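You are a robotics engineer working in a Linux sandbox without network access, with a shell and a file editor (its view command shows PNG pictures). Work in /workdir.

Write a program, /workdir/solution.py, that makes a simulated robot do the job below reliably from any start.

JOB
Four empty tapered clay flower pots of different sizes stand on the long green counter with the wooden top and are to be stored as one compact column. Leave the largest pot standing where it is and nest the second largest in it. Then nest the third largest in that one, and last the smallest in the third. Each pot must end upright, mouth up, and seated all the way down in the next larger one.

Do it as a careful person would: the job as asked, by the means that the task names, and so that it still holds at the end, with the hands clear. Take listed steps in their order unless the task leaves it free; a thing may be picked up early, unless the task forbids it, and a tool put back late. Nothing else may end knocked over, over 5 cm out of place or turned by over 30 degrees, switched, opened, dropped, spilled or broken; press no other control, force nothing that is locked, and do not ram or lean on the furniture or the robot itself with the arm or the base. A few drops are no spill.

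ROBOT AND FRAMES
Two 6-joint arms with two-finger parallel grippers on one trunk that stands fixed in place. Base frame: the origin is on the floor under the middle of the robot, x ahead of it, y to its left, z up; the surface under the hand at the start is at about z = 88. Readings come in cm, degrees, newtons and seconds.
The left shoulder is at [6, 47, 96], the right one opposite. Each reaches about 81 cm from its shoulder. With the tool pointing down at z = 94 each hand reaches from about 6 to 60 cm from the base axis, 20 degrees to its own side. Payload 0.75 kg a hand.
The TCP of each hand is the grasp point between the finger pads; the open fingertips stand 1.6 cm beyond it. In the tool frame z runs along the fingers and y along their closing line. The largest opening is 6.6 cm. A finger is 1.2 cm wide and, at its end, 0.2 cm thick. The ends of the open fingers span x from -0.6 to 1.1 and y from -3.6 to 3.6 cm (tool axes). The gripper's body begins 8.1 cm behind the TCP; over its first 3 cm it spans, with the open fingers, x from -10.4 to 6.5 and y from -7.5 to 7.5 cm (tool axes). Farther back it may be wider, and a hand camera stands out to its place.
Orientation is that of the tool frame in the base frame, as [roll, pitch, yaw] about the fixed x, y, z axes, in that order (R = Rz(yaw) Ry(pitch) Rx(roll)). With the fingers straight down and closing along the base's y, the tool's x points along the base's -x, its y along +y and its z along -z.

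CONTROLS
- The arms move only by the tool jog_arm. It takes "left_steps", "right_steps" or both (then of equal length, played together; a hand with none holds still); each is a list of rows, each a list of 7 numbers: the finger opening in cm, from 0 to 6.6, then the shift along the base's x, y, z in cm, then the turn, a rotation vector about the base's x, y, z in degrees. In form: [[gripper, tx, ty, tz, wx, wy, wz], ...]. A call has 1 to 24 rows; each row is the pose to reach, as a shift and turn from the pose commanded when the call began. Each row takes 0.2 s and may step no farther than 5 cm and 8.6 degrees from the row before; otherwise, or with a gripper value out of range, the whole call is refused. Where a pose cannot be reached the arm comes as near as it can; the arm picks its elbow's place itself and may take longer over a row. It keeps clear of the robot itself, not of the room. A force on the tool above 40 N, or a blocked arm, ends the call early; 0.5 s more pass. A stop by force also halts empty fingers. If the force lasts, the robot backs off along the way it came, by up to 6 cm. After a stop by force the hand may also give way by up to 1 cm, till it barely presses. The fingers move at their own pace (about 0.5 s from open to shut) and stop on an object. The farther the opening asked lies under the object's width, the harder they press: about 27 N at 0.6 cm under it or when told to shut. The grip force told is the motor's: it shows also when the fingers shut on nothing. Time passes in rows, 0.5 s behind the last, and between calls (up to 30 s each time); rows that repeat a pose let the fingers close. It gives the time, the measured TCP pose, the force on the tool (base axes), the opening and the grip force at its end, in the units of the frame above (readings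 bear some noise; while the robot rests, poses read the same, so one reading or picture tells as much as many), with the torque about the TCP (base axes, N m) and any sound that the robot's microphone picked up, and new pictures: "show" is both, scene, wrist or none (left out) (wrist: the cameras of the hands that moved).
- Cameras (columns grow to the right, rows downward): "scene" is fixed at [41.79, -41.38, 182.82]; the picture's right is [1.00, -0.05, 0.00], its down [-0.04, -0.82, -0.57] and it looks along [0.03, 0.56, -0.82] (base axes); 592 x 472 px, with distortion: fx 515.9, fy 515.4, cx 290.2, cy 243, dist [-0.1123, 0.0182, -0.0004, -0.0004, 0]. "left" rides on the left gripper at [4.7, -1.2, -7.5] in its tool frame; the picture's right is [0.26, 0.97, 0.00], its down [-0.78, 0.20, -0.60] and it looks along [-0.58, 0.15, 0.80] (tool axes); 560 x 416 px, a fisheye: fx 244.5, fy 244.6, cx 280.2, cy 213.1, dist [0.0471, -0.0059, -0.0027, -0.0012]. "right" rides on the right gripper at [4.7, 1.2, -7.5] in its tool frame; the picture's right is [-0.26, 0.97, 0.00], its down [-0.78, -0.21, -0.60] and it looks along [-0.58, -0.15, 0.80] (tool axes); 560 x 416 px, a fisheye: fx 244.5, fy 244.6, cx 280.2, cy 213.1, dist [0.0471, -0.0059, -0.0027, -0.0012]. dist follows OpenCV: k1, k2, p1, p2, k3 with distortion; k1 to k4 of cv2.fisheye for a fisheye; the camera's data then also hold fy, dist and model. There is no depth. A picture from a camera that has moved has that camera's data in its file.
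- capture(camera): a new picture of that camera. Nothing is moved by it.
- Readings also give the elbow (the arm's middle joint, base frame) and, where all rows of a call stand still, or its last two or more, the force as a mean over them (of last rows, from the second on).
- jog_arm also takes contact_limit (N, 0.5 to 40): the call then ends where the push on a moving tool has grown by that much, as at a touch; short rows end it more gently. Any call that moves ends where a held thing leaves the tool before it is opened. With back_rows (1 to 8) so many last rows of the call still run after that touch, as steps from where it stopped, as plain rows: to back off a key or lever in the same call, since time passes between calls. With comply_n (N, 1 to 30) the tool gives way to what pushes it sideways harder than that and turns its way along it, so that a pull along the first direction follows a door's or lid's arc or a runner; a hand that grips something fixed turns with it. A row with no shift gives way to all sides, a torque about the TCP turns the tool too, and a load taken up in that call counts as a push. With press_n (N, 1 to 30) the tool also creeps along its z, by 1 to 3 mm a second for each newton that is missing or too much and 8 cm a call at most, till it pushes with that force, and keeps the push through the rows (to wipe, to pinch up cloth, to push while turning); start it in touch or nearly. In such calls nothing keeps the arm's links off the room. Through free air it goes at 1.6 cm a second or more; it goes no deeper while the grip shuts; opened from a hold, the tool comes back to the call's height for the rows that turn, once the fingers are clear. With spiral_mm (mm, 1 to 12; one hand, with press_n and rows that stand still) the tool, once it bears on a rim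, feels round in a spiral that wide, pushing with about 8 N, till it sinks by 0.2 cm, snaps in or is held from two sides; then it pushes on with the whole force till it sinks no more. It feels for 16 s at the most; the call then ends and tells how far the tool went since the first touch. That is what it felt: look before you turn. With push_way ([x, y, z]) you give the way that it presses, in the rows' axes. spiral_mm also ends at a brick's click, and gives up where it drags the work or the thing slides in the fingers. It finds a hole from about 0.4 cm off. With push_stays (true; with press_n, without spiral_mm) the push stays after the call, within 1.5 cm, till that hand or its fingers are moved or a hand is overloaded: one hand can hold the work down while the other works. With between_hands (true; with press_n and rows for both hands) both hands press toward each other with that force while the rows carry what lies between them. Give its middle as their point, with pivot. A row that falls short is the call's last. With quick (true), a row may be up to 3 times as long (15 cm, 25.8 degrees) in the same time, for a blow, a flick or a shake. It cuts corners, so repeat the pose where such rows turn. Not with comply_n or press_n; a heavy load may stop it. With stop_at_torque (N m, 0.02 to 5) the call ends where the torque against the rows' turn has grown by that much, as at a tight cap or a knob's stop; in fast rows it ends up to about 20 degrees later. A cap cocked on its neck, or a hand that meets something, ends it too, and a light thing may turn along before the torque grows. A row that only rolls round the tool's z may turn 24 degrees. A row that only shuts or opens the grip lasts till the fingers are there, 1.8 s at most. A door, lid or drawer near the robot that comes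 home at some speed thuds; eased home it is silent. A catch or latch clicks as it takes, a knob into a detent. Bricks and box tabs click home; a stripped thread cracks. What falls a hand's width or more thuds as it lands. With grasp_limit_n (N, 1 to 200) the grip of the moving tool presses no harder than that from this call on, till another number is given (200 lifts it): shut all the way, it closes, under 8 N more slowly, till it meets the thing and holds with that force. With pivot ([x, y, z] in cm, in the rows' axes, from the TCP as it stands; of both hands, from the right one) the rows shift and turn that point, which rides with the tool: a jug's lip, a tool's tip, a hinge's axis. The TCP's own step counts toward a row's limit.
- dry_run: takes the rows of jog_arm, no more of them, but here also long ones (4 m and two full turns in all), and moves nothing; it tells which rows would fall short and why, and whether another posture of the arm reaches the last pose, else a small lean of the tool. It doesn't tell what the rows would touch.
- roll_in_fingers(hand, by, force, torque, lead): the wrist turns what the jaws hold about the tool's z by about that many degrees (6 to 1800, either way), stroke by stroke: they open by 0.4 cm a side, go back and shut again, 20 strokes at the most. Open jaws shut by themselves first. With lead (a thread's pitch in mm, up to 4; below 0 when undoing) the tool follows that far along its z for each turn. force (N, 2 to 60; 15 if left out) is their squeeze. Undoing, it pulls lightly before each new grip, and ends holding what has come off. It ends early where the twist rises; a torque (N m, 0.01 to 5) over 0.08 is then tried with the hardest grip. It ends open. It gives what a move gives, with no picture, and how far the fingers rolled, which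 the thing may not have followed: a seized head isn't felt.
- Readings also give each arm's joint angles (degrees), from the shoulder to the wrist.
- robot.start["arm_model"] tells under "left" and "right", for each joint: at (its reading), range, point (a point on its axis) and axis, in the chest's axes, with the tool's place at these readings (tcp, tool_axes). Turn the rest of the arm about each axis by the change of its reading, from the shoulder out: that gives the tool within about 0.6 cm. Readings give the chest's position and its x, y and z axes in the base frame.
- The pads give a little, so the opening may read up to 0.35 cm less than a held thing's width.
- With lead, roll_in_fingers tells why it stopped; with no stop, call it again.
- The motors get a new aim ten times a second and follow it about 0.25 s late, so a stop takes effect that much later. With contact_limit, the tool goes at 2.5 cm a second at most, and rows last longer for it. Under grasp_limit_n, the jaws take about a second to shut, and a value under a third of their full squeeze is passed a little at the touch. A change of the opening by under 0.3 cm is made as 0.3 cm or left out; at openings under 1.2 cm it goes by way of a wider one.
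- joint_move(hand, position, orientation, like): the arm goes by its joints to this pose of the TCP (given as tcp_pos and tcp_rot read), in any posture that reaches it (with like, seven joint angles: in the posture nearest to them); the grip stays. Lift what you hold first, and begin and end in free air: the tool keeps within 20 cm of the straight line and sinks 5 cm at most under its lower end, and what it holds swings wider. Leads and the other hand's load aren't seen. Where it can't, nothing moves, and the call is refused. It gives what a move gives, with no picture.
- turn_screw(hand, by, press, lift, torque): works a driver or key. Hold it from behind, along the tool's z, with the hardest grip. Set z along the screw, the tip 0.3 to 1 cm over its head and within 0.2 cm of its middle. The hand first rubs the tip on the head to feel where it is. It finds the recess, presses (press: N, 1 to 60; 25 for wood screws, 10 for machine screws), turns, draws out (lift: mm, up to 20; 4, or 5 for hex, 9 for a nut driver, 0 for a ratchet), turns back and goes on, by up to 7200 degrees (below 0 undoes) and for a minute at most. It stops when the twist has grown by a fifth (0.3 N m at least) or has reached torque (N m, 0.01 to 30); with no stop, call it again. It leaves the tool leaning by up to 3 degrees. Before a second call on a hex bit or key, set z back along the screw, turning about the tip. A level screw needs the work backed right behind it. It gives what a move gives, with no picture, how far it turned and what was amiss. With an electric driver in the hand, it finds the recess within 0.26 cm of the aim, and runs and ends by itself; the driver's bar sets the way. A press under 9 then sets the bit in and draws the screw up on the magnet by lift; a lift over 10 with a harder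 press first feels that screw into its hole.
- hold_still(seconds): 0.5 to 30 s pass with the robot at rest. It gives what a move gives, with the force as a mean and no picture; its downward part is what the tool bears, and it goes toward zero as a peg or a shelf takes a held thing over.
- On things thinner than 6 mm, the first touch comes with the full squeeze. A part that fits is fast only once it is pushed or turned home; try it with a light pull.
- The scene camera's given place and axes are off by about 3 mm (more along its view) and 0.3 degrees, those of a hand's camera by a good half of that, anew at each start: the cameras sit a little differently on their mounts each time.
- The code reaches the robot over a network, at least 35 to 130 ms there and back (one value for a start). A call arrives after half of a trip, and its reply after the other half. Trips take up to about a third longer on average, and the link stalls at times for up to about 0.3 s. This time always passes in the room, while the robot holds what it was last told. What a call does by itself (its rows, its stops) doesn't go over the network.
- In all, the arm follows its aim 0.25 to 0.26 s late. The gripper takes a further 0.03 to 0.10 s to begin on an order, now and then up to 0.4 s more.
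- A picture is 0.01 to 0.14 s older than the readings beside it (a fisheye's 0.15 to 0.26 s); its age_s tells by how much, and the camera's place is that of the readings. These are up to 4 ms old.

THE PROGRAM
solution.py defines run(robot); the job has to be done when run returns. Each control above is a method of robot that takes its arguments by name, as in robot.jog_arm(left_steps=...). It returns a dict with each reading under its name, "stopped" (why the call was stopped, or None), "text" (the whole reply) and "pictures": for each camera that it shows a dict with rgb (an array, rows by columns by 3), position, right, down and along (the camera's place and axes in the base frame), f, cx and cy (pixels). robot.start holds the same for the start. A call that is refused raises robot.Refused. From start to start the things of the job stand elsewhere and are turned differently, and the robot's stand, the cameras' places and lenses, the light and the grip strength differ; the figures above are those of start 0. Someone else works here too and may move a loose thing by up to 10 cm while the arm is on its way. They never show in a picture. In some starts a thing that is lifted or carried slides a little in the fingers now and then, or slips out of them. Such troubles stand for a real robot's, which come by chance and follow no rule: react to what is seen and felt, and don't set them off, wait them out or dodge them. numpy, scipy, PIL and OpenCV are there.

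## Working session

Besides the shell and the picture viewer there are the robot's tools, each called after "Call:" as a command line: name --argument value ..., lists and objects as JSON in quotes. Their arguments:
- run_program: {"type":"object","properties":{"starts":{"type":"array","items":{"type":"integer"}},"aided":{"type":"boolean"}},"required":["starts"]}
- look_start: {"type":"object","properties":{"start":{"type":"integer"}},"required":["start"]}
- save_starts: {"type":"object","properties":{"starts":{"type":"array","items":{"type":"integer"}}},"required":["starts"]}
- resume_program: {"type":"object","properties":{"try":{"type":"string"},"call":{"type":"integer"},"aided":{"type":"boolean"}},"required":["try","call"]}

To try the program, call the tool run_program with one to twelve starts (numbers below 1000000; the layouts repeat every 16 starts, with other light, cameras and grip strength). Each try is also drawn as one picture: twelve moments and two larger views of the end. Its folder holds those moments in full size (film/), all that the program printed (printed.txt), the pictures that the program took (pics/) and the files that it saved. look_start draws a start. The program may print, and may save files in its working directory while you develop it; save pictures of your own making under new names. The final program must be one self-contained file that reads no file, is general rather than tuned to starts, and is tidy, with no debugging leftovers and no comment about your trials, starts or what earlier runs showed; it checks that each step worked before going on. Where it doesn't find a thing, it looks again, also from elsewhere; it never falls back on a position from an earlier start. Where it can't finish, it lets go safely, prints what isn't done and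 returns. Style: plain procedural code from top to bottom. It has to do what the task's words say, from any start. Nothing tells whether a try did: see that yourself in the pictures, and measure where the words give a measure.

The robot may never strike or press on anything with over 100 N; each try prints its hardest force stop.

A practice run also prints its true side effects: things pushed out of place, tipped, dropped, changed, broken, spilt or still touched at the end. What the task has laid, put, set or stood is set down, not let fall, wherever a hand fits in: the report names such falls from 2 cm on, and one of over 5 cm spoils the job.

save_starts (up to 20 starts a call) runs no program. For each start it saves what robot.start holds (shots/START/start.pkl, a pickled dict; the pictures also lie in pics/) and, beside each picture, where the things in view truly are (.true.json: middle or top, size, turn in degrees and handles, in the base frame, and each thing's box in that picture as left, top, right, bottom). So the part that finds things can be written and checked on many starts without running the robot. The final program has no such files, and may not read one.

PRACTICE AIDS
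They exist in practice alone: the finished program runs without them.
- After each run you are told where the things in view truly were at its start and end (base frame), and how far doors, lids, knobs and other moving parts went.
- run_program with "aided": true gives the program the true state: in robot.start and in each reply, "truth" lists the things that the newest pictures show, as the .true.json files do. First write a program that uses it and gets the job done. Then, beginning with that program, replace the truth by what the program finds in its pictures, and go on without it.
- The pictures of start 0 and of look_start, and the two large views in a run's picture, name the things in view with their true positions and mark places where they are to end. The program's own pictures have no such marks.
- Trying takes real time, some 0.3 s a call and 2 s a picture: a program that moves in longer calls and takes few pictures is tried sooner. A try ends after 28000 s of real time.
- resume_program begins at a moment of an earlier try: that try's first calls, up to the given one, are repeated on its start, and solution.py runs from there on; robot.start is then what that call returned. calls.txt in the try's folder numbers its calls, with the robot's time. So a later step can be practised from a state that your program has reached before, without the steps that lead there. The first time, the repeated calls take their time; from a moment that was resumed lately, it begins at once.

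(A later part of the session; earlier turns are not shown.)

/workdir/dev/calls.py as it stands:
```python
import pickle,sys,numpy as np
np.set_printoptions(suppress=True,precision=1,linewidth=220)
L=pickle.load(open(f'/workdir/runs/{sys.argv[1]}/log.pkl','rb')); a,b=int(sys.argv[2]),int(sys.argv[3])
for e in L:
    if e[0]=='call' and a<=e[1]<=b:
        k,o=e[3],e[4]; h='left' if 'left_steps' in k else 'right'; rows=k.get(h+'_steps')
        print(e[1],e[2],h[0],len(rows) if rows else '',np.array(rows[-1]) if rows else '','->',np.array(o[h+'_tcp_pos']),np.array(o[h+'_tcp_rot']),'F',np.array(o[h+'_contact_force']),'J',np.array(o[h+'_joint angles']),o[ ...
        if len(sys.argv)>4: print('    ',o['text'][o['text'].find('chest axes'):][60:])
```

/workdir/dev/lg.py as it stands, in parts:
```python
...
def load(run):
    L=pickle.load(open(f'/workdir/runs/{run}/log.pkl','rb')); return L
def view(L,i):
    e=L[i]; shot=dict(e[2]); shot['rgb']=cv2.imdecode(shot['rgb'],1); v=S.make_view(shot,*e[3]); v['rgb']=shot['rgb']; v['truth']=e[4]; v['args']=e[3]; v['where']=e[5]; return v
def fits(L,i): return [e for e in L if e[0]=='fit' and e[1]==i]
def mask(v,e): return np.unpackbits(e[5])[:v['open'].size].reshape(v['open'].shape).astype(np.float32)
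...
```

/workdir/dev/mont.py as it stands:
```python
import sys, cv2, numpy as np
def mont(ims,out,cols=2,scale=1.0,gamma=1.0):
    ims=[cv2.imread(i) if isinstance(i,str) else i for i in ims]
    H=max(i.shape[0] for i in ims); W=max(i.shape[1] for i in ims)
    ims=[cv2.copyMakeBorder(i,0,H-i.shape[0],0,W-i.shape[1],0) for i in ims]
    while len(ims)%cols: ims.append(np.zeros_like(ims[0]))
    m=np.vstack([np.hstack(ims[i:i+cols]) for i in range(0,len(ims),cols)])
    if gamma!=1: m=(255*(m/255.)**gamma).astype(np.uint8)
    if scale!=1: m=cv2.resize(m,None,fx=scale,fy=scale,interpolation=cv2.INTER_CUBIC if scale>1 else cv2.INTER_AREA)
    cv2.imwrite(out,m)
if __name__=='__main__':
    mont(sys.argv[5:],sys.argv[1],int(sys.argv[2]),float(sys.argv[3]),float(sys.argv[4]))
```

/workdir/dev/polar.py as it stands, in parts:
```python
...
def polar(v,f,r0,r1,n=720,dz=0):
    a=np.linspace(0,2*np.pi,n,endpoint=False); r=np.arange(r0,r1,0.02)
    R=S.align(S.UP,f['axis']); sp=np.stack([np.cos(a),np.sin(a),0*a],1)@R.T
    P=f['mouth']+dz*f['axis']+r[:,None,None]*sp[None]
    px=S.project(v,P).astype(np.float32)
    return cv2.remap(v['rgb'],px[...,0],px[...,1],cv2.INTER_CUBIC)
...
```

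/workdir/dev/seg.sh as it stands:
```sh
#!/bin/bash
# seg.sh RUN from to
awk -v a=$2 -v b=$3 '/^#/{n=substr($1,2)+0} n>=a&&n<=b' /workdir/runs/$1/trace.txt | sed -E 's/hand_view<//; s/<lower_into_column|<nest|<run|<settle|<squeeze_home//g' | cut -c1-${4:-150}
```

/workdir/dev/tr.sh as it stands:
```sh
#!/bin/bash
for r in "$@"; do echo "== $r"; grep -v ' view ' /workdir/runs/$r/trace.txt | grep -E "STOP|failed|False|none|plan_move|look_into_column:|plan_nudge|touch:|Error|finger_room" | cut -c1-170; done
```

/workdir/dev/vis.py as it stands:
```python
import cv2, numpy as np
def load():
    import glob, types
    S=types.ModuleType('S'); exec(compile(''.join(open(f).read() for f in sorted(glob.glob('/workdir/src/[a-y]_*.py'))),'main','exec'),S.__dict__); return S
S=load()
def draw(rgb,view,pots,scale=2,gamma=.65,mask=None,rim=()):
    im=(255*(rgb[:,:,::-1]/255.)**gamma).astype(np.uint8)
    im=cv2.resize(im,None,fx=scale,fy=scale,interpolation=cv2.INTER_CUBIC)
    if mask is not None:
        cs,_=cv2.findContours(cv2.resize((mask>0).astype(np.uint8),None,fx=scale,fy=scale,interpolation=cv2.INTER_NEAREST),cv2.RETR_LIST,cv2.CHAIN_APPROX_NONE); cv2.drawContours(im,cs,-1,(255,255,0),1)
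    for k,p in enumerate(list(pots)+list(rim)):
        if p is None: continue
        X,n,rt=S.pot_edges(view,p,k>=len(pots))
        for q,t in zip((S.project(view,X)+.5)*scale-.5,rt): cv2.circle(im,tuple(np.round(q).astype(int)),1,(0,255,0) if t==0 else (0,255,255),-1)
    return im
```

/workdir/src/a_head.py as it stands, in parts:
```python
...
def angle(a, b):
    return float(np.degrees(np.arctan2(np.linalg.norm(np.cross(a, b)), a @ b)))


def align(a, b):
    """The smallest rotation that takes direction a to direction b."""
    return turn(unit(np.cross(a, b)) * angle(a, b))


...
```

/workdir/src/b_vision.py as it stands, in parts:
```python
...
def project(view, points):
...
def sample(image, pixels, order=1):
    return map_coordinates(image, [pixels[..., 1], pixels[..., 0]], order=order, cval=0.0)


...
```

```bash
cd /workdir && dev/tr.sh 014_start3 014_start6 | sed -E 's/<nest<run|<settle<nest//' | cut -c1-150
```

```text
== 014_start3
#5 plan_move: 9.0 left t36 s-1 c13 nest True goal [47.7 -1.5 97.6]
#41 finger_room: 1.50
#42 touch: miss [0.2 -0.1 -0.5] F [13 -15 2] lower_into_column
#47 look_into_column: 9.0 [0.01 -0.04 -0.72] true [0.0 0.0 -0.9] col [47.9 -1.4]y-176 t0 dyaw 0
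#47 plan_move: 7.0 right t27 s1 c14 nest True goal [47.5 -2.2 96.9]
#73 finger_room: 1.74
#74 touch: miss [0.0 0.0 -0.1] F [5 4 -2] lower_into_column
#79 look_into_column: 7.0 [-0.08 0.07 -1.19] true [0.0 0.1 -1.2] col [47.9 -1.3]y-175 t0 dyaw -0
#79 plan_nudge: way 13 push 13 heading 48 tilt 38 room -1.6
#90 touch: miss [-0.0 0.2 0.0] F [1 2 0] nudge
#91 touch: miss [0.3 0.0 -0.4] F [3 1 -4] nudge
#95 look_into_column: 7.0 [-0.04 0.09 -1.15] true [0.1 0.2 -1.2] col [47.9 -1.3]y-176 t1 dyaw -0
#95 plan_nudge: way 8 push 8 heading 48 tilt 38 room -1.6
#103 touch: miss [-0.2 0.1 -0.2] F [-4 -3 -1] nudge
#104 touch: miss [0.1 -0.0 -0.5] F [-3 -4 -4] nudge
#108 look_into_column: 7.0 [-0.05 0.10 -1.19] true [0.2 0.2 -1.2] col [47.9 -1.3]y-177 t1 dyaw -0
#108 plan_nudge: way 4 push 4 heading 48 tilt 38 room -1.5
#119 touch: miss [-0.2 0.1 0.2] F [-6 -5 -1] nudge
#120 touch: miss [-0.0 0.0 -0.3] F [-2 -2 -4] nudge
#124 look_into_column: 7.0 [-0.03 0.10 -1.19] true [0.2 0.2 -1.2] col [47.9 -1.3]y-177 t1 dyaw -0
#124 plan_move: 6.0 right t33 s-1 c12 nest True goal [47.9 -1.2 97.6]
#146 finger_room: 0.22
#147 touch: miss [0.4 0.1 0.6] F [-3 -2 -1] lower_into_column
#152 look_into_column: 6.0 [0.00 0.12 0.53] true [0.1 0.2 0.6] col [47.9 -1.3]y-177 t4 dyaw 0
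#152 plan_nudge: way -5 push -5 heading 47 tilt 38 room -1.8
#159 sight: False
#159 close_in: False
#167 look_into_column: 6.0 [0.23 0.31 0.13] true [0.1 0.2 0.6] col [47.9 -1.3]y-177 t4 dyaw 0
#167 plan_nudge: way -123 push -123 heading 49 tilt 30 room -1.3
#169 STOP None | chest axes: [[1.0, 0.0, 0.0], [0.0, 1.0, 0.0], [0.0, 0.0, 1.0]] drive<reach<travel
#169 reach: failed miss [-27.9 -28.3 36.6] travel<nudge<settle
#169 travel: failed
#170 sight: False
#170 close_in: False
#171 STOP None | chest axes: [[1.0, 0.0, 0.0], [0.0, 1.0, 0.0], [0.0, 0.0, 1.0]] drive<reach<rise
#171 reach: failed miss [0.4 0.3 -4.4] rise<nudge<settle
#174 STOP None | chest axes: [[1.0, 0.0, 0.0], [0.0, 1.0, 0.0], [0.0, 0.0, 1.0]] drive<reach<travel
#174 reach: failed miss [-27.2 -39.6 17.8] travel<look_into_column<settle
#174 travel: failed
#176 STOP None | chest axes: [[1.0, 0.0, 0.0], [0.0, 1.0, 0.0], [0.0, 0.0, 1.0]] drive<reach<travel
#176 reach: failed miss [-27.4 -38.5 10.3] travel<look_into_column<settle
#176 travel: failed
#178 STOP None | chest axes: [[1.0, 0.0, 0.0], [0.0, 1.0, 0.0], [0.0, 0.0, 1.0]] drive<reach<travel
#178 reach: failed miss [-28.9 -38.6 22.1] travel<look_into_column<settle
#178 travel: failed
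#179 look_into_column: 6.0 none
#179 settle: False
#180 standing_pots: none
#181 STOP None | chest axes: [[1.0, 0.0, 0.0], [0.0, 1.0, 0.0], [0.0, 0.0, 1.0]] drive<reach<travel
#181 reach: failed miss [-11.9 3.1 10.3] travel<park<search
#181 travel: failed
#182 standing_pots: none
#184 STOP None | chest axes: [[1.0, 0.0, 0.0], [0.0, 1.0, 0.0], [0.0, 0.0, 1.0]] drive<reach<travel
#184 reach: failed miss [-16.4 -14.9 11.9] travel<look_from<search
#184 travel: failed
#185 standing_pots: none
#186 STOP None | chest axes: [[1.0, 0.0, 0.0], [0.0, 1.0, 0.0], [0.0, 0.0, 1.0]] drive<reach<travel
#186 reach: failed miss [-14.3 4.3 14.3] travel<park<look_from
#186 travel: failed
#190 standing_pots: none
#194 STOP None | chest axes: [[1.0, 0.0, 0.0], [0.0, 1.0, 0.0], [0.0, 0.0, 1.0]] drive<reach<travel
#194 reach: failed miss [-27.9 -12.0 13.0] travel<look_from<search
#194 travel: failed
#195 standing_pots: none
#197 STOP None | chest axes: [[1.0, 0.0, 0.0], [0.0, 1.0, 0.0], [0.0, 0.0, 1.0]] drive<reach<travel
#197 reach: failed miss [-10.0 -22.1 9.0] travel<look_from<search
#197 travel: failed
#198 standing_pots: none
#198 nest: False
#199 STOP None | chest axes: [[1.0, 0.0, 0.0], [0.0, 1.0, 0.0], [0.0, 0.0, 1.0]] drive<reach<travel
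#199 reach: failed miss [-13.2 6.3 12.8] travel<park<run
#199 travel: failed
== 014_start6
#4 plan_move: 9.0 right t48 s-1 c17 nest True goal [59.5 -4.7 97.6]
#19 sight: False
#23 finger_room: 1.77
#24 touch: miss [0.1 0.1 -0.4] F [8 10 -0] lower_into_column
#29 look_into_column: 9.0 [-0.27 -0.00 0.11] true [0.1 0.1 -0.2] col [59.2 -5.2]y172 t0 dyaw 10
#29 plan_nudge: way 14 push 14 heading 38 tilt 58 room -0.5
#38 touch: miss [-0.1 0.1 -0.1] F [-5 -3 -0] nudge
#39 touch: miss [0.1 0.1 -0.6] F [7 7 -2] nudge
#43 look_into_column: 9.0 [0.01 0.06 -0.12] true [0.2 0.1 -0.2] col [59.2 -5.1]y172 t1 dyaw 10
#43 plan_nudge: way 15 push 15 heading 38 tilt 58 room -0.5
#53 touch: miss [-0.2 -0.1 -0.0] F [-17 -13 -5] nudge
#54 touch: miss [-0.0 0.1 -0.4] F [8 7 -1] nudge
#58 look_into_column: 9.0 [0.06 0.07 -0.12] true [0.1 0.1 -0.2] col [59.3 -5.1]y172 t1 dyaw 10
#58 plan_nudge: way 21 push 21 heading 38 tilt 58 room -9.0
#70 touch: miss [-0.2 -0.0 0.3] F [-11 -7 -4] nudge
#71 touch: miss [-0.1 -0.0 -0.1] F [-2 -1 -4] nudge
#75 look_into_column: 9.0 [-0.04 -0.01 -0.00] true [0.1 0.1 -0.2] col [59.3 -5.1]y171 t1 dyaw 10
#75 plan_move: 7.0 right t48 s-1 c19 nest True goal [60.0 -4.4 96.6]
#96 finger_room: 1.61
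#97 touch: miss [0.1 0.1 -0.4] F [9 8 -2] lower_into_column
#102 look_into_column: 7.0 [-0.19 -0.02 -0.38] true [-0.1 0.1 -0.5] col [59.3 -5.1]y171 t1 dyaw -4
#102 plan_nudge: way 20 push 20 heading 38 tilt 58 room -0.2
#112 sight: False
#112 close_in: False
#113 STOP stopped in row 6 (right hand): the force on the tool passed its limit at 40 N (the readings are from after the stop); the commanded pose is 
#113 reach: failed miss [4.7 4.0 -3.1] rise<nudge<settle
#115 STOP stopped in row 10 (right hand): the force on the tool passed its limit at 40 N (the readings are from after the stop); the commanded pose is
#115 reach: failed miss [-0.7 0.2 -6.7] travel<look_into_column<settle
#115 travel: failed
#120 sight: False
#120 look_into_column: 7.0 [-0.09 -0.38 -1.87] true [0.0 0.0 -2.1] col [60.0 -3.7]y-180 t0 dyaw 0
#120 plan_move: 6.0 right t51 s-1 c25 nest True goal [60.6 -3.3 97.0]
#125 close_in: False
#129 pick: False
#129 plan_move: 6.0 right t51 s-1 c25 nest True goal [60.6 -3.3 97.0]
#131 STOP stopped in row 9 (right hand): the force on the tool passed its limit at 46 N (the readings are from after the stop); the commanded pose is 
#131 reach: failed miss [-1.6 15.0 -5.7] travel<pick<nest
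#131 travel: failed
#132 sight: False
#132 close_in: False
#134 STOP stopped in row 5 (right hand): the force on the tool passed its limit at 40 N (the readings are from after the stop); the commanded pose is 
#134 reach: failed miss [0.2 2.7 -3.5] rise<pick<nest
#134 pick: False
#135 standing_pots: none
#139 standing_pots: none
#143 standing_pots: none
#148 standing_pots: none
#154 standing_pots: none
#157 standing_pots: none
#157 nest: False
```

```bash
cd /workdir/dev && cat > t_phase.py <<'E'
import pickle,sys,glob,numpy as np
rows=set(); pin=[]
for f in sorted(glob.glob('/workdir/runs/*/log.pkl')):
    r=f.split('/')[-2]
    if r<'008': continue
    try: L=pickle.load(open(f,'rb'))
    except Exception: continue
    if not isinstance(L,list): continue
    for i,e in enumerate(L):
        if e[0]=='view' and e[4]:
            P={round(t['size'][0]):t for t in e[4] if t['name']=='clay pot' and 'centre' in t}
            if 'look_into' in e[5] or 'search' in e[5] or 'squeeze' in e[5] or 'nudge' in e[5]:
              for D,O in ((9,11),(7,9),(6,7)):
                if D in P and O in P and np.hypot(*(np.array(P[D]['centre'])-P[O]['centre'])[:2])<1:
                    rows.add((D,abs(round((P[D]['yaw']-P[O]['yaw']+22.5)%45-22.5)),round(P[D]['centre'][2]+.45*D-P[O]['centre'][2]-.45*O,1),r[:3]+r[9:]))
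            if e[5].startswith('hand_view<pick') and e[3]:
                R=e[3][1][1]; az=np.degrees(np.arctan2(R[1,1],R[0,1]))
                for D,t in P.items():
                    if t['centre'][2]-.45*D>89 and np.hypot(*(np.array(t['centre'])-e[3][0][0])[:2])<6: pin.append((r[:3]+r[9:],D,e[3][2],round((t['yaw']-az+22.5)%45-22.5)))
for D in (9,7,6):
    print(D,' '.join(f'{a}:{z}' for a,z in sorted({(r[1],r[2]) for r in rows if r[0]==D})))
print(pin)
E
python t_phase.py; cat polar.py
```

```text
9 0:-1.0 0:-0.9 6:-0.3 7:-0.3 8:0.4 8:0.5 9:0.5 10:-0.3 10:-0.2 11:-0.2 11:0.5 12:-0.2 13:-0.2 15:-0.2 17:-0.2 18:-0.3 18:-0.2
7 0:-1.3 0:-1.2 14:-0.3 15:-0.3 17:-0.3 21:-0.3 22:-0.3
6 0:0.7 0:0.9 0:1.0 12:1.7 14:1.7 14:1.8 15:3.4 21:1.9
[('0080', 9, 0.73, 10), ('0088', 9, 0.4, 22), ('0090', 9, 0.42, 21), ('0090', 7, 0.92, 2), ('0090', 7, 0.88, -1), ('00913', 9, 0.41, -22), ('00913', 7, 0.41, -20), ('00913', 6, 0.67, 11), ('00913', 6, 0.6, 14), ('00913', 6, 0.58, 15), ('00913', 6, 0.43, -21), ('0093', 9, 0.41, -22), ('0093', 7, 0.61, -21), ('0098', 7, 0.61, -22), ('0098', 7, 0.68, 17), ('0098', 7, 0.58, -22), ('0098', 7, 0.68, 15), ('0098', 7, 0.61, 21), ('0098', 7, 0.72, 16), ('0098', 7, 0.58, -22), ('01113', 9, 0.41, -22), ('01113', 7, 0.38, -21), ('01113', 6, 0.6, 14), ('0113', 9, 0.41, -21), ('0113', 7, 0.65, -17), ('0113', 6, 0.78, 8), ('0116', 9, 0.68, -13), ('0118', 9, 0.76, -17), ('01413', 9, 0.41, -22), ('01413', 7, 0.43, -20), ('01413', 6, 0.7, 5), ('0143', 9, 0.41, -21), ('0143', 7, 0.82, 3), ('0143', 6, 0.48, -20), ('0146', 9, 0.9, -3), ('0146', 7, 0.4, 21), ('0148', 9, 0.76, 1), ('0148', 7, 0.58, 22)]
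from lg import *
def polar(v,f,r0,r1,n=720,dz=0):
    a=np.linspace(0,2*np.pi,n,endpoint=False); r=np.arange(r0,r1,0.02)
    R=S.align(S.UP,f['axis']); sp=np.stack([np.cos(a),np.sin(a),0*a],1)@R.T
    P=f['mouth']+dz*f['axis']+r[:,None,None]*sp[None]
    px=S.project(v,P).astype(np.float32)
    return cv2.remap(v['rgb'],px[...,0],px[...,1],cv2.INTER_CUBIC)
if __name__=='__main__':
    o=[]
    for run,i in (('009_start3',13),('009_start3',16),('009_start3',62),('009_start3',65),('009_start3',51),('009_start3',103)):
        L=load(run); v=view(L,i); e=fits(L,i)[0]; f=e[7]; R=f['size']/2
        t=[t for t in v['truth'] if t['name']=='clay pot' and 'centre' in t and round(t['size'][0])==f['size']][0]
        im=polar(v,f,R-1.1,R+.5,1440).copy()
        for k in range(16):
            x=int((t['yaw']+22.5*k)%360*4); cv2.line(im,(x,72),(x,80),(0,255,0) if k%2==0 else (0,0,255),1)
        for y in (30,55): im[y,::12]=255
        o.append(im)
    cv2.imwrite('/workdir/tmp/a.png',np.vstack(o)[...,::-1])
```

```bash
cd /workdir/dev && cat > t_pol.py <<'E'
from polar import *
o=[]
for run in ('014_start13','014_start8','014_start3'):
    L=load(run); seen=set()
    for i,e in enumerate(L):
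        if e[0]=='view' and ('look_into' in e[5] or 'close_in<pick' in e[5]):
            F=fits(L,i)
            if not F: continue
            f=F[0][7]; D=f['size']
            if f['match']<.85 or (D in seen) or (D<11 and np.linalg.norm(e[3][0][0]-f['mouth'])>8) or D==6: continue
            seen.add(D); v=view(L,i); R=D/2
            t=[t for t in v['truth'] if t['name']=='clay pot' and 'centre' in t and round(t['size'][0])==D][0]
            im=polar(v,f,R-1.1,R+.7,1440).copy(); im=(255*(im/255.)**.6).astype(np.uint8)
            for k in range(16):
                x=int((t['yaw']+22.5*k)%360*4); cv2.line(im,(x,82),(x,90),(0,255,0) if k%2==0 else (255,0,0),2)
            for y in (30,55): im[y,::12]=255
            cv2.putText(im,f'{run} {i} {D}',(5,12),0,.45,(255,255,255),1); o.append(im)
cv2.imwrite('/workdir/tmp/a.png',np.vstack(o)[...,::-1])
E
python t_pol.py
```

```text
(no output)
```

View /workdir/tmp/a.png

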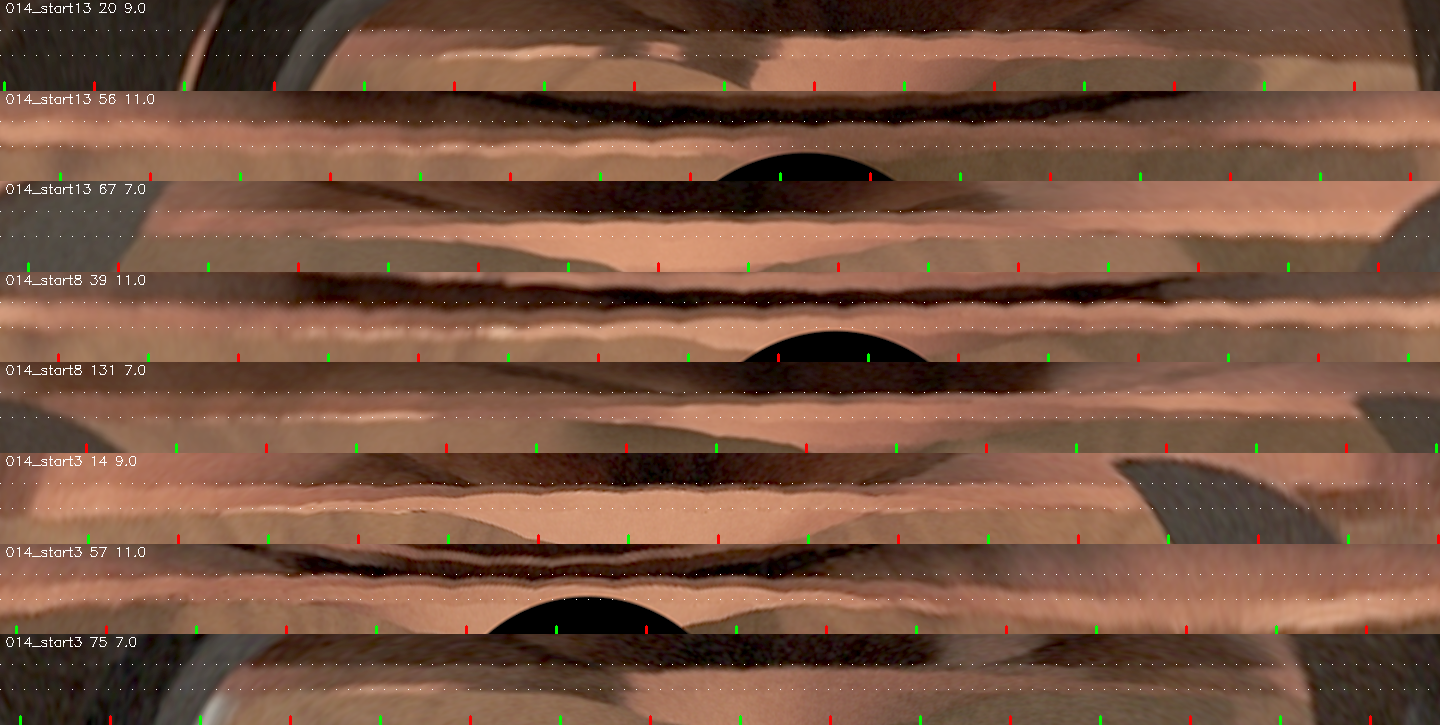

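```bash
cd /workdir/dev && cat > t_harm.py <<'E'
from lg import *
from scipy.ndimage import gaussian_filter1d
def edge(v,f,mask,r0,sign,n=240):
    a=np.linspace(0,2*np.pi,n,endpoint=False); r=r0+np.arange(-.5,.51,.02)
    R=S.align(S.UP,f['axis']); sp=np.stack([np.cos(a),np.sin(a),0*a],1)@R.T
    px=S.project(v,f['mouth']+r[:,None,None]*sp[None]); I=S.sample(v['light'],px); ok=S.sample(mask,px,0).min(0)
    g=sign*gaussian_filter1d(I,2,axis=0,order=1,mode='nearest'); g=np.maximum(g,0); k=np.argmax(g,0); w=g**4
    near=np.abs(np.arange(len(r))[:,None]-k)<9
    return a,(w*near*r[:,None]).sum(0)/((w*near).sum(0)+1e-20),np.minimum(g.max(0)/.03,1)**2*ok
def harm(a,r,w):
    A=np.stack([np.ones_like(a)]+[f(k*a) for k in (1,2,3,8,16) for f in (np.cos,np.sin)],1); ww=w
    for _ in range(6):
        c=np.linalg.solve((A.T*ww)@A+np.diag([1e-6]+[.01]*6+[.5]*4),(A.T*ww)@r); e=r-A@c; ww=w/(1+(e/.04)**2)**2
    return c[7]+1j*c[8],c[9]+1j*c[10],ww.sum()
if __name__=='__main__':
  import collections; out=collections.defaultdict(list)
  for run in sys.argv[1:]:
    L=load(run)
    for i,e in enumerate(L):
        if e[0]=='view' and e[4] and e[3]:
          for F in fits(L,i):
            f=F[7]; D=f['size']
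            t=[t for t in e[4] if t['name']=='clay pot' and 'centre' in t and round(t['size'][0])==D]
            if f['match']<.75 or F[6] or not t or t[0]['tilt']>3: continue
            v=view(L,i); h8,h16,n=harm(*edge(v,f,mask(v,F),D/2-.46,1)); y=np.radians(t[0]['yaw'])
            R=e[3][0]
            out[run,D,F[8].split('<')[1]].append((h8*np.exp(-8j*y),h16*np.exp(-16j*y),n))
  for k,V in out.items():
    print(k,' '.join(f'[{abs(a)*100:.1f}@{np.degrees(np.angle(a)):.0f} {abs(b)*100:.1f}@{np.degrees(np.angle(-b))/16:.0f} n{n:.0f}]' for a,b,n in V[:5]))
E
python t_harm.py 014_start13 014_start8 014_start3 014_start6
```

```text
('014_start13', 9.0, 'close_in') [1.9@30 1.9@-5 n72] [2.7@-95 0.6@-2 n72] [2.3@-80 2.0@-10 n77] [4.1@-58 1.8@7 n77] [3.9@-45 0.8@9 n71]
('014_start13', 9.0, 'pick') [6.2@-44 2.5@0 n39]
('014_start13', 11.0, 'check') [1.9@-95 2.0@-3 n66] [10.0@52 3.7@-8 n47] [2.6@-24 1.1@-5 n67] [3.0@152 2.7@-4 n18] [3.4@-67 2.2@8 n64]
('014_start13', 11.0, 'settle') [1.8@98 1.5@-2 n98] [1.3@89 1.0@-2 n88] [5.1@70 1.3@-4 n93] [2.0@35 1.5@-4 n110] [1.1@65 1.2@-9 n107]
('014_start13', 11.0, 'look_into_column') [0.8@111 1.7@-3 n98] [1.2@87 1.0@-2 n91] [5.1@70 1.3@-4 n94] [2.1@37 1.5@-4 n109] [0.3@85 0.7@-8 n109]
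('014_start13', 7.0, 'close_in') [0.7@169 0.9@9 n78] [0.4@-108 1.0@3 n121] [1.5@-153 0.7@3 n99]
('014_start13', 7.0, 'pick') [2.4@-158 0.8@1 n76]
('014_start13', 6.0, 'close_in') [0.4@120 0.7@-11 n102] [0.4@143 0.1@-6 n149] [0.4@119 1.3@2 n78]
('014_start13', 6.0, 'pick') [1.6@-3 1.0@9 n65]
('014_start13', 11.0, 'close_in') [1.9@156 0.2@-2 n66] [3.7@48 1.0@-1 n64] [3.7@3 2.9@-2 n53] [4.7@-4 2.1@-4 n67] [1.1@-135 0.7@3 n69]
('014_start8', 9.0, 'close_in') [2.5@-35 1.2@-6 n82] [3.4@48 1.8@-2 n64]
('014_start8', 9.0, 'pick') [2.0@104 1.8@-7 n65]
('014_start8', 11.0, 'check') [2.4@58 2.3@9 n43] [8.6@107 3.3@1 n41] [1.2@-169 2.8@1 n33] [1.0@18 2.3@11 n21] [4.0@-19 2.4@8 n50]
('014_start8', 11.0, 'settle') [0.5@-125 0.3@2 n144] [0.6@110 0.3@8 n152] [0.5@67 0.3@-10 n147] [0.2@161 0.7@9 n143] [0.5@45 1.0@-10 n134]
('014_start8', 11.0, 'look_into_column') [0.5@-126 0.3@3 n143] [0.6@115 0.3@8 n149] [0.5@66 0.3@-10 n147] [0.2@160 0.7@9 n143] [0.5@44 1.0@-10 n134]
('014_start8', 11.0, 'close_in') [0.7@-124 0.9@-6 n125] [0.5@-85 1.1@-8 n75] [8.4@-26 2.9@-1 n50] [11.8@-82 7.6@-4 n48] [0.2@-59 1.5@-6 n126]
('014_start8', 7.0, 'close_in') [0.8@117 2.5@-8 n29] [0.1@76 0.6@-9 n135] [3.9@-30 2.0@4 n74]
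('014_start8', 6.0, 'close_in') [0.6@35 0.4@-8 n53]
('014_start3', 9.0, 'close_in') [2.5@49 1.5@8 n53] [0.9@70 2.3@-2 n104] [2.0@96 0.4@-5 n65] [1.7@-33 1.9@10 n63] [1.3@119 1.9@-2 n61]
('014_start3', 9.0, 'pick') [1.3@106 1.1@-9 n68]
('014_start3', 11.0, 'check') [0.4@-1 2.5@6 n71] [1.6@-179 2.8@-9 n53] [1.1@-3 1.3@9 n73] [2.5@-89 2.8@8 n31] [4.3@-130 1.1@2 n59]
('014_start3', 11.0, 'settle') [0.1@100 1.0@-7 n117] [0.6@-89 0.5@-3 n105] [1.0@-69 0.5@-6 n109] [1.1@-95 0.4@7 n98] [0.8@30 0.3@-7 n118]
('014_start3', 11.0, 'look_into_column') [0.2@179 0.9@-7 n115] [0.6@-85 0.5@-3 n104] [1.0@-70 0.6@-7 n109] [1.1@-94 0.4@6 n98] [0.7@30 0.3@-7 n118]
('014_start3', 7.0, 'close_in') [2.6@-50 1.3@-2 n63] [0.3@98 0.6@3 n101] [2.4@67 1.6@-0 n79]
('014_start3', 7.0, 'pick') [9.1@91 4.6@3 n37]
('014_start3', 11.0, 'close_in') [11.9@-71 1.1@-7 n56] [5.2@-130 0.6@-7 n64] [2.7@-45 3.8@-8 n50] [7.4@-96 2.5@-10 n53] [13.6@-72 2.1@-11 n46]
('014_start3', 6.0, 'close_in') [0.9@-18 0.6@3 n120] [2.4@-143 1.9@6 n65] [0.8@66 1.8@7 n76]
('014_start3', 6.0, 'pick') [1.0@99 0.8@10 n77]
('014_start6', 9.0, 'close_in') [1.3@145 1.7@7 n85] [0.7@108 1.7@3 n55]
('014_start6', 9.0, 'pick') [0.8@162 2.2@5 n58]
('014_start6', 11.0, 'check') [2.2@-44 1.0@1 n45] [4.1@54 1.8@-6 n25] [3.9@-9 2.4@-11 n38] [1.1@-154 1.3@-1 n87] [1.6@69 2.7@7 n45]
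('014_start6', 11.0, 'settle') [0.2@165 0.5@4 n146] [0.2@-133 0.4@2 n154] [0.3@170 0.1@9 n154] [0.3@-163 0.4@6 n153] [0.4@-84 0.6@9 n151]
('014_start6', 11.0, 'look_into_column') [0.5@129 0.7@6 n145] [0.1@-137 0.4@2 n155] [0.3@167 0.2@10 n154] [0.3@-144 0.5@6 n154] [0.4@-80 0.6@9 n150]
('014_start6', 11.0, 'close_in') [0.8@152 0.6@-6 n97] [5.2@178 2.1@8 n60] [5.2@-14 3.0@-1 n42] [0.6@149 0.3@-3 n110] [5.6@174 2.1@9 n55]
('014_start6', 7.0, 'close_in') [1.2@86 1.1@-1 n92] [1.4@-167 1.1@4 n123] [2.7@-125 0.2@8 n64]
('014_start6', 7.0, 'pick') [5.2@-135 2.0@2 n46]
('014_start6', 6.0, 'close_in') [0.0@-113 0.2@7 n172]
```

```bash
cd /workdir/dev && cat > t_harm2.py <<'E'
from t_harm import *
import collections
def spec(a,r,w,K):
    o=[]
    for K in K:
        A=np.stack([np.ones_like(a)]+[f(k*a) for k in (1,2,3,4,5,K) for f in (np.cos,np.sin)],1); ww=w
        for _ in range(5):
            c=np.linalg.solve((A.T*ww)@A+np.diag([1e-6]+[.01]*10+[2]*2),(A.T*ww)@r); e=r-A@c; ww=w/(1+(e/.05)**2)**2
        o.append(c[-2]+1j*c[-1])
    return np.array(o)
K=np.arange(7,29); out=collections.defaultdict(list)
for run in sys.argv[1:]:
    L=load(run)
    for i,e in enumerate(L):
        if e[0]=='view' and e[4] and e[3] and ('look_into' in e[5] or 'close_in<pick' in e[5]):
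          for F in fits(L,i)[:1]:
            f=F[7]; D=f['size']
            t=[t for t in e[4] if t['name']=='clay pot' and 'centre' in t and round(t['size'][0])==D]
            if f['match']<.75 or F[6] or not t or t[0]['tilt']>3: continue
            v=view(L,i); s=spec(*edge(v,f,mask(v,F),D/2-.46,1),K); out[D].append((run,t[0]['yaw'],s))
for D,V in out.items():
    s=np.array([x[2] for x in V]); y=np.radians([x[1] for x in V])[:,None]
    print(D,len(V)); print(' amp',' '.join(f'{k}:{100*a:.1f}' for k,a in zip(K,np.median(np.abs(s),0))))
    print(' coh',' '.join(f'{k}:{100*abs(a):.1f}' for k,a in zip(K,(s*np.exp(-1j*K*y)).mean(0))))
    k=np.argmax(np.median(np.abs(s),0)[4:])+4; print(' ',K[k],[(x[0][9:],int(np.degrees(np.angle(x[2][k]*np.exp(-1j*K[k]*np.radians(x[1]))))/K[k])) for x in V][:30])
E
python t_harm2.py 014_start13 014_start8 014_start3 014_start6
```

```text
9.0 14
 amp 7:1.3 8:2.1 9:2.1 10:1.3 11:1.4 12:1.3 13:1.4 14:1.2 15:1.4 16:1.4 17:1.5 18:2.0 19:1.1 20:0.8 21:0.7 22:0.8 23:0.8 24:0.7 25:0.7 26:0.7 27:0.5 28:0.5
 coh 7:0.5 8:0.8 9:0.2 10:0.3 11:0.9 12:0.1 13:0.6 14:0.2 15:0.3 16:0.4 17:0.6 18:1.8 19:0.3 20:0.0 21:0.3 22:0.3 23:0.3 24:0.1 25:0.3 26:0.1 27:0.2 28:0.1
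  18 [('13', 7), ('13', 8), ('13', 8), ('13', 9), ('13', -9), ('8', 8), ('8', 8), ('3', 9), ('3', 8), ('3', -9), ('3', 9), ('3', 9), ('6', -8), ('6', 6)]
11.0 22
 amp 7:0.6 8:0.5 9:0.5 10:0.5 11:0.5 12:0.4 13:0.5 14:0.6 15:0.5 16:0.7 17:0.8 18:2.7 19:0.7 20:0.7 21:0.4 22:0.4 23:0.5 24:0.3 25:0.4 26:0.3 27:0.3 28:0.2
 coh 7:1.0 8:0.2 9:0.6 10:0.2 11:0.3 12:0.2 13:0.4 14:0.3 15:0.0 16:0.2 17:0.6 18:2.2 19:0.4 20:0.2 21:0.3 22:0.3 23:0.3 24:0.1 25:0.1 26:0.1 27:0.2 28:0.1
  18 [('13', 8), ('13', 9), ('13', 8), ('13', 8), ('13', 5), ('8', 9), ('8', 9), ('8', 9), ('8', 9), ('8', 9), ('3', 8), ('3', 5), ('3', 6), ('3', 7), ('3', 6), ('3', 7), ('6', -8), ('6', -9), ('6', -9), ('6', -8), ('6', -8), ('6', -7)]
7.0 12
 amp 7:1.2 8:1.0 9:1.3 10:0.9 11:1.2 12:0.8 13:0.9 14:0.6 15:0.7 16:0.8 17:0.9 18:1.5 19:0.9 20:0.8 21:0.6 22:0.7 23:0.3 24:0.5 25:0.6 26:0.5 27:0.5 28:0.4
 coh 7:0.8 8:0.3 9:0.5 10:0.0 11:0.6 12:0.6 13:0.4 14:0.4 15:0.1 16:0.2 17:0.3 18:1.1 19:0.6 20:0.3 21:0.2 22:0.2 23:0.1 24:0.1 25:0.1 26:0.0 27:0.2 28:0.2
  18 [('13', -8), ('13', 9), ('13', 8), ('8', -9), ('8', -9), ('8', 9), ('3', 1), ('3', 6), ('3', 6), ('6', -7), ('6', 8), ('6', 5)]
6.0 8
 amp 7:0.7 8:1.0 9:1.2 10:0.7 11:0.8 12:1.1 13:1.4 14:0.7 15:0.5 16:0.5 17:0.9 18:1.0 19:0.6 20:0.5 21:0.3 22:0.5 23:0.4 24:0.2 25:0.4 26:0.3 27:0.2 28:0.3
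 coh 7:0.6 8:0.5 9:0.5 10:0.1 11:0.4 12:0.2 13:0.8 14:0.6 15:0.3 16:0.6 17:0.6 18:0.6 19:0.1 20:0.1 21:0.2 22:0.2 23:0.2 24:0.0 25:0.1 26:0.0 27:0.2 28:0.2
  13 [('13', 0), ('13', 13), ('13', 0), ('8', -9), ('3', -7), ('3', -2), ('3', -3), ('6', -2)]
```

```bash
cd /workdir && dev/seg.sh 014_start13 126 139 140; python dev/calls.py 014_start13 135 141 | cut -c1-230; echo; dev/seg.sh 014_start8 121 132 130
```

```text
#126 set_fingers: 0.0 f200 -> 0.0 lean [-1.4 -1.4 0.5]
#128 view 182 close_in<nudge tcp [47.0 -16.4 102.0] open 0.0  11:[48.2 -14.6 92.9]t0y15 9:[48.2 -14.6 92.9]t0y-30 7:[48.2 -14.6 92.6]t0y105 
     fit 11 sight<close_in<nudge at [48.34 -15.38 97.77] d [-0.08 -0.06 -0.13] ax [-7.1 3.0] m 0.88 n 62 0.1s
#131 view 186 close_in<nudge tcp [48.5 -15.0 100.9] open 0.0  11:[48.2 -14.6 92.9]t0y15 9:[48.2 -14.6 92.9]t0y-30 7:[48.2 -14.6 92.6]t0y105 
     fit 11 sight<close_in<nudge at [47.22 -16.43 96.38] d [-0.79 -1.20 -1.34] ax [-2.9 3.6] m 0.72 n 71 0.2s
#133 reach: failed miss [0.3 0.3 0.9] close_in<nudge
#134 view 190 close_in<nudge tcp [47.7 -15.7 97.3] open 0.0  11:[48.2 -14.7 93.0]t0y14 9:[48.2 -14.7 92.9]t0y-31 7:[48.2 -14.6 92.6]t1y104 6
     fit 11 sight<close_in<nudge at [47.33 -16.41 96.53] d [0.27 -0.18 0.16] ax [-1.0 1.2] m 0.43 n 32 0.2s
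#134 sight: False
#134 close_in: False
#139 STOP None | chest axes: [[1.0, 0.0, 0.0], [0.0, 1.0, 0.0], [0.0, 0.0, 1.0]] drive<reach<travel
#139 reach: failed miss [-20.9 -49.0 23.9] travel<look_into_column
#139 travel: failed
135 jog_arm r 24 [  0.  -21.1 -50.4  25.    4.4  -1.9  -0.1] -> [ 26.7 -67.1 121.1] [-175.    23.2 -142.5] F [ 4.4 -9.  10.4] J [-60.4 -11.3   0.   76.2  25.4 111.1 -86.8] 0.0 
136 jog_arm r 12 [  0.   21.1  50.3 -18.2  -1.1  -0.4   0.1] -> [ 47.3 -16.3 102.8] [-172.6   21.7 -141.5] F [-12.4 -10.6  -6.4] J [39.6 16.4  0.  77.1 -8.6 65.2  4.6] 0.0 
137 jog_arm r 6 [ 0.   0.1  0.2 -1.   0.8 -1.9  0.7] -> [ 47.6 -15.8 101.4] [-171.6   23.3 -140.2] F [-2.2 -1.8 -1.2] J [40.  16.7  0.  80.  -9.7 60.5  5. ] 0.0 
138 jog_arm r 3 [3. 0. 0. 0. 0. 0. 0.] -> [ 47.6 -15.8 101.4] [-171.7   23.3 -140.2] F [1.6 1.9 1.5] J [40.  16.7  0.  80.  -9.7 60.5  5. ] 3.0 
139 jog_arm r 24 [  3.  -13.  -31.7  20.4  -4.7   5.5  -0.2] -> [ 26.6 -64.9 129.8] [-170.1   19.6 -140.1] F [ -5.    8.6 -18.6] J [-55.5  -5.3   0.   48.5  25.1 125.5 -77. ] 3.0 
141 jog_arm r 24 [  3.  -11.2 -17.8  -4.5  -0.4  -0.4   0.2] -> [  8.7 -87.7 117.8] [-171.    21.1 -140. ] F [  3.8  19.3 -15.4] J [ -96.3   22.4    0.    38.1   26.1  125.7 -120.5] 3.0 

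#124 view 174 close_in<pick tcp [37.6 -34.1 98.0] open 2.99  11:[47.5 -5.1 92.9]t0y93 9:[47.6 -5.0 93.6]t1y-7 7:[47.6 -5.0 93.2]t0
     fit 6 sight<close_in<pick at [37.44 -30.99 93.94] d [0.90 0.60 -0.18] ax [4.3 2.4] m 0.72 n 59 0.2s
#126 view 177 close_in<pick tcp [38.4 -33.5 94.9] open 2.99  11:[47.5 -5.1 92.9]t0y93 9:[47.6 -5.0 93.6]t1y-7 7:[47.6 -5.0 93.2]t0
     fit 6 sight<close_in<pick at [37.92 -30.82 94.25] d [0.30 0.07 0.24] ax [-0.4 0.1] m 0.14 n 12 0.2s
#126 sight: False
#126 close_in: False
#128 pick: False
#128 plan_move: 6.0 right t24 s1 c9 nest True goal [48.0 -5.2 96.8]
#131 view 183 close_in<pick tcp [29.9 -32.1 100.7] open 2.99  11:[47.5 -5.1 92.9]t0y93 9:[47.6 -5.0 93.6]t1y-7 7:[47.6 -5.0 93.2]t
     fit 6 sight<close_in<pick at [37.90 -30.77 94.07] d [0.28 0.12 0.05] ax [0.2 -0.2] m 0.09 n 3 0.2s
#131 sight: False
#131 close_in: False
```

```bash
cd /workdir && dev/seg.sh 014_start6 103 132 130; python dev/calls.py 014_start6 109 115 | cut -c1-230;  python dev/calls.py 014_start6 122 131 | cut -c1-230
```

```text
#103 set_fingers: 0.0 f200 -> 0.0 lean [-1.4 -2.0 2.1]
#105 view 153 close_in<nudge tcp [58.9 -5.9 101.0] open 0.0  11:[59.3 -5.1 92.9]t0y171 9:[59.3 -5.2 93.6]t0y69 7:[59.2 -5.0 94.2]t
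     fit 11 sight<close_in<nudge at [59.98 -4.35 97.20] d [-0.17 0.22 0.24] ax [-1.4 0.7] m 0.86 n 75 0.1s
#108 view 157 close_in<nudge tcp [60.3 -4.4 100.9] open 0.0  11:[59.3 -5.1 92.9]t0y171 9:[59.3 -5.2 93.6]t0y69 7:[59.2 -5.0 94.2]t
     fit 11 sight<close_in<nudge at [60.09 -4.23 97.35] d [0.18 0.09 0.15] ax [-0.3 0.2] m 0.85 n 67 0.1s
#110 view 160 close_in<nudge tcp [60.4 -4.2 97.8] open 0.0  11:[59.3 -5.1 92.9]t0y171 9:[59.3 -5.2 93.6]t0y69 7:[59.2 -5.0 94.2]t1
     fit 11 sight<close_in<nudge at [60.55 -3.32 97.59] d [0.47 0.90 0.24] ax [0.2 -3.6] m 0.59 n 18 0.2s
#112 view 163 close_in<nudge tcp [60.9 -3.4 98.0] open 0.0  11:[59.4 -5.0 93.1]t2y171 9:[59.6 -4.8 93.7]t2y71 7:[59.6 -4.6 94.3]t2
     fit 11 sight<close_in<nudge at [60.53 -3.04 97.23] d [-0.02 0.29 -0.35] ax [-0.9 -0.6] m 0.30 n 8 0.1s
#112 sight: False
#112 close_in: False
#113 STOP stopped in row 6 (right hand): the force on the tool passed its limit at 40 N (the readings are from after the stop); th
#113 reach: failed miss [4.7 4.0 -3.1] rise<nudge
#115 STOP stopped in row 10 (right hand): the force on the tool passed its limit at 40 N (the readings are from after the stop); t
#115 reach: failed miss [-0.7 0.2 -6.7] travel<look_into_column
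#115 travel: failed
#116 view 168 look_into_column tcp [55.9 -6.2 98.9] open 2.97  11:[60.1 -4.2 93.1]t3y173 9:[60.1 -4.2 93.7]t3y77 7:[60.1 -4.2 93.4
     fit 11 look_into_column at [60.08 -1.33 97.68] d [-0.47 1.99 0.11] ax [-1.7 0.1] m 0.51 n 28 0.2s
     fit 7 find_rim<look_into_column at [60.26 -1.35 96.47] d [0.13 -0.01 0.39] ax [-2.3 0.0] m 0.39 n 9 0.1s
     fit 7 find_rim<look_into_column at [60.28 -1.71 97.41] d [0.18 -0.38 0.33] ax [-0.3 0.0] m 0.41 n 30 0.1s
#120 view 175 look_into_column tcp [54.9 -8.1 107.8] open 2.95  11:[60.0 -3.7 92.9]t0y-180 9:[60.0 -3.7 92.9]t0y90 7:[60.0 -3.7 92
     fit 11 look_into_column at [62.59 0.36 96.20] d [2.04 3.68 -1.38] ax [4.6 -4.9] m 0.75 n 64 0.2s
     fit 7 find_rim<look_into_column at [62.35 0.14 94.31] d [-0.11 -0.36 -0.29] ax [5.3 -5.3] m 0.94 n 36 0.0s
     fit 7 find_rim<look_into_column at [62.76 0.48 95.88] d [0.22 0.07 0.28] ax [4.0 -5.7] m 0.48 n 35 0.1s
     fit 11 sight<look_into_column at [62.62 0.40 96.16] d [2.07 3.72 -1.42] ax [4.6 -5.0] m 0.75 n 64 0.2s
#120 sight: False
#120 look_into_column: 7.0 [-0.09 -0.38 -1.87] true [0.0 0.0 -2.1] col [60.0 -3.7]y-180 t0 dyaw 0
#120 settle: True
#120 nest: True
#120 plan_move: 6.0 right t51 s-1 c25 nest True goal [60.6 -3.3 97.0]
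#125 view 184 close_in<pick tcp [53.5 -26.7 99.3] open 2.95  11:[60.0 -3.4 92.9]t0y177 9:[60.0 -3.4 92.9]t0y87 7:[60.0 -3.4 92.6]t
     fit 6 sight<close_in<pick at [46.26 -21.40 92.14] d [-3.50 -2.05 -1.26] ax [9.3 -0.9] m 0.87 n 56 0.1s
#125 close_in: False
#129 pick: False
#129 plan_move: 6.0 right t51 s-1 c25 nest True goal [60.6 -3.3 97.0]
#131 STOP stopped in row 9 (right hand): the force on the tool passed its limit at 46 N (the readings are from after the stop); th
#131 reach: failed miss [-1.6 15.0 -5.7] travel<pick
#131 travel: failed
#132 view 192 close_in<pick tcp [48.9 -13.7 91.4] open 3.02  11:[60.0 -3.4 92.9]t0y177 9:[60.0 -3.4 92.9]t0y87 7:[60.0 -3.4 92.6]t
     fit 6 sight<close_in<pick at [46.95 -21.47 91.47] d [0.00 0.00 0.00] ax [0.0 0.0] m 0.00 n 0 0.1s
#132 sight: False
#132 close_in: False
109 jog_arm r 7 [ 0.   0.1  0.2 -3.1 -0.2 -0.1 -0.4] -> [60.4 -4.2 97.8] [-173.    56.4 -136.4] F [-1.4 -0.5 -1.5] J [39.1 38.6  0.  64.8 -9.4 20.3  6.3] 0.0 
111 jog_arm r 6 [0.  0.5 0.9 0.2 0.7 0.1 0.3] -> [60.9 -3.4 98. ] [-173.9   56.9 -137.1] F [-0.1 -0.7  0.4] J [39.3 40.4  0.  61.4 -8.3 21.4  5.7] 0.0 
113 jog_arm r 12 [ 0.  -0.4 -0.3  4.5  2.2 -3.3 -0. ] -> [65.2  0.3 99.3] [-174.3   62.  -137.5] F [28.2 24.   5.3] J [39.4 55.6  0.  33.2 -6.2 29.3  3.9] 0.05 stopped in row 6 (right hand): the force on the tool passed its limit 
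114 jog_arm r 3 [3. 0. 0. 0. 0. 0. 0.] -> [65.1  0.2 99.3] [-174.3   61.8 -137.6] F [24.1 19.6  5.8] J [39.4 55.4  0.  33.4 -6.3 29.4  4. ] 2.95 
115 jog_arm r 21 [ 3.  -8.4 -6.6  6.3 -8.5  9.8  1. ] -> [55.9 -6.2 98.9] [-175.    55.7 -137.9] F [15.1 13.6  0.3] J [ 40.3  28.3   0.   80.1 -12.5  16.2  10.9] 2.97 stopped in row 10 (right hand): the force on the tool passed it
122 jog_arm r 20 [  3.   -1.5 -18.6  -8.8   0.9  -0.1  57.4] -> [ 53.1 -26.5  98.1] [-179.6   51.7  -83.4] F [-1.5 -0.3 -8.8] J [   5.7   30.     0.    76.3   52.7   80.1 -103.5] 2.95 
123 jog_arm r 5 [ 3.   0.2 -0.1  0.9 -1.4 -3.2 -0. ] -> [ 53.2 -26.9  99.9] [-174.    49.6  -79. ] F [-5.8 -0.6 -4.5] J [   5.8   27.5    0.    76.1   50.9   79.3 -103.9] 2.95 
124 jog_arm r 5 [ 3.   0.1  0.2 -0.9  0.1  0.6 -0.1] -> [ 53.5 -26.7  99.3] [-173.7   49.5  -78.8] F [-7.5 -1.  -3.3] J [   6.    28.2    0.    76.    51.1   78.6 -104.5] 2.95 
126 jog_arm r 3 [3. 0. 0. 0. 0. 0. 0.] -> [ 53.5 -26.7  99.3] [-173.7   49.5  -78.7] F [-6.  -0.7 -2.7] J [   6.    28.2    0.    76.    51.1   78.6 -104.5] 2.95 
127 jog_arm r 16 [ 3.  -0.1 -0.5  4.5  3.9 -0.8  0. ] -> [ 53.6 -27.  102.5] [-173.5   53.7  -79.2] F [-1.9  0.2 -8.1] J [   4.5   27.3    0.    73.6   54.6   82.2 -102.6] 2.95 
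128 jog_arm r 6 [ 3.  -0.2 -0.2  1.3 -0.2 -1.5  0.6] -> [ 53.4 -27.4 105.1] [-169.1   53.   -75. ] F [ 4.2 -0.4 -0.3] J [   4.2   25.3    0.    71.7   54.1   83.7 -102.2] 2.95 
129 jog_arm r 6 [ 3.  -0.   0.2 -1.3 -0.1  1.2 -0.1] -> [ 53.3 -27.1 103.9] [-171.2   53.   -76.6] F [-3.8 -0.2 -3.8] J [   4.6   25.9    0.    73.    54.    83.  -102.6] 2.95 
130 jog_arm r 3 [3. 0. 0. 0. 0. 0. 0.] -> [ 53.3 -27.1 103.9] [-171.1   53.   -76.5] F [-2.7  0.8 -2. ] J [   4.6   25.9    0.    73.    54.    83.  -102.6] 2.95 
131 jog_arm r 15 [ 3.  -2.8 -1.6 -6.8 -3.1  6.9 -0.1] -> [ 48.9 -13.7  91.4] [-177.8   54.6  -83.6] F [-10.7  -2.6   0.6] J [  21.2   32.7    0.    87.4   64.    59.8 -109. ] 3.02 stopped in row 9 (right hand): the force on the to
```

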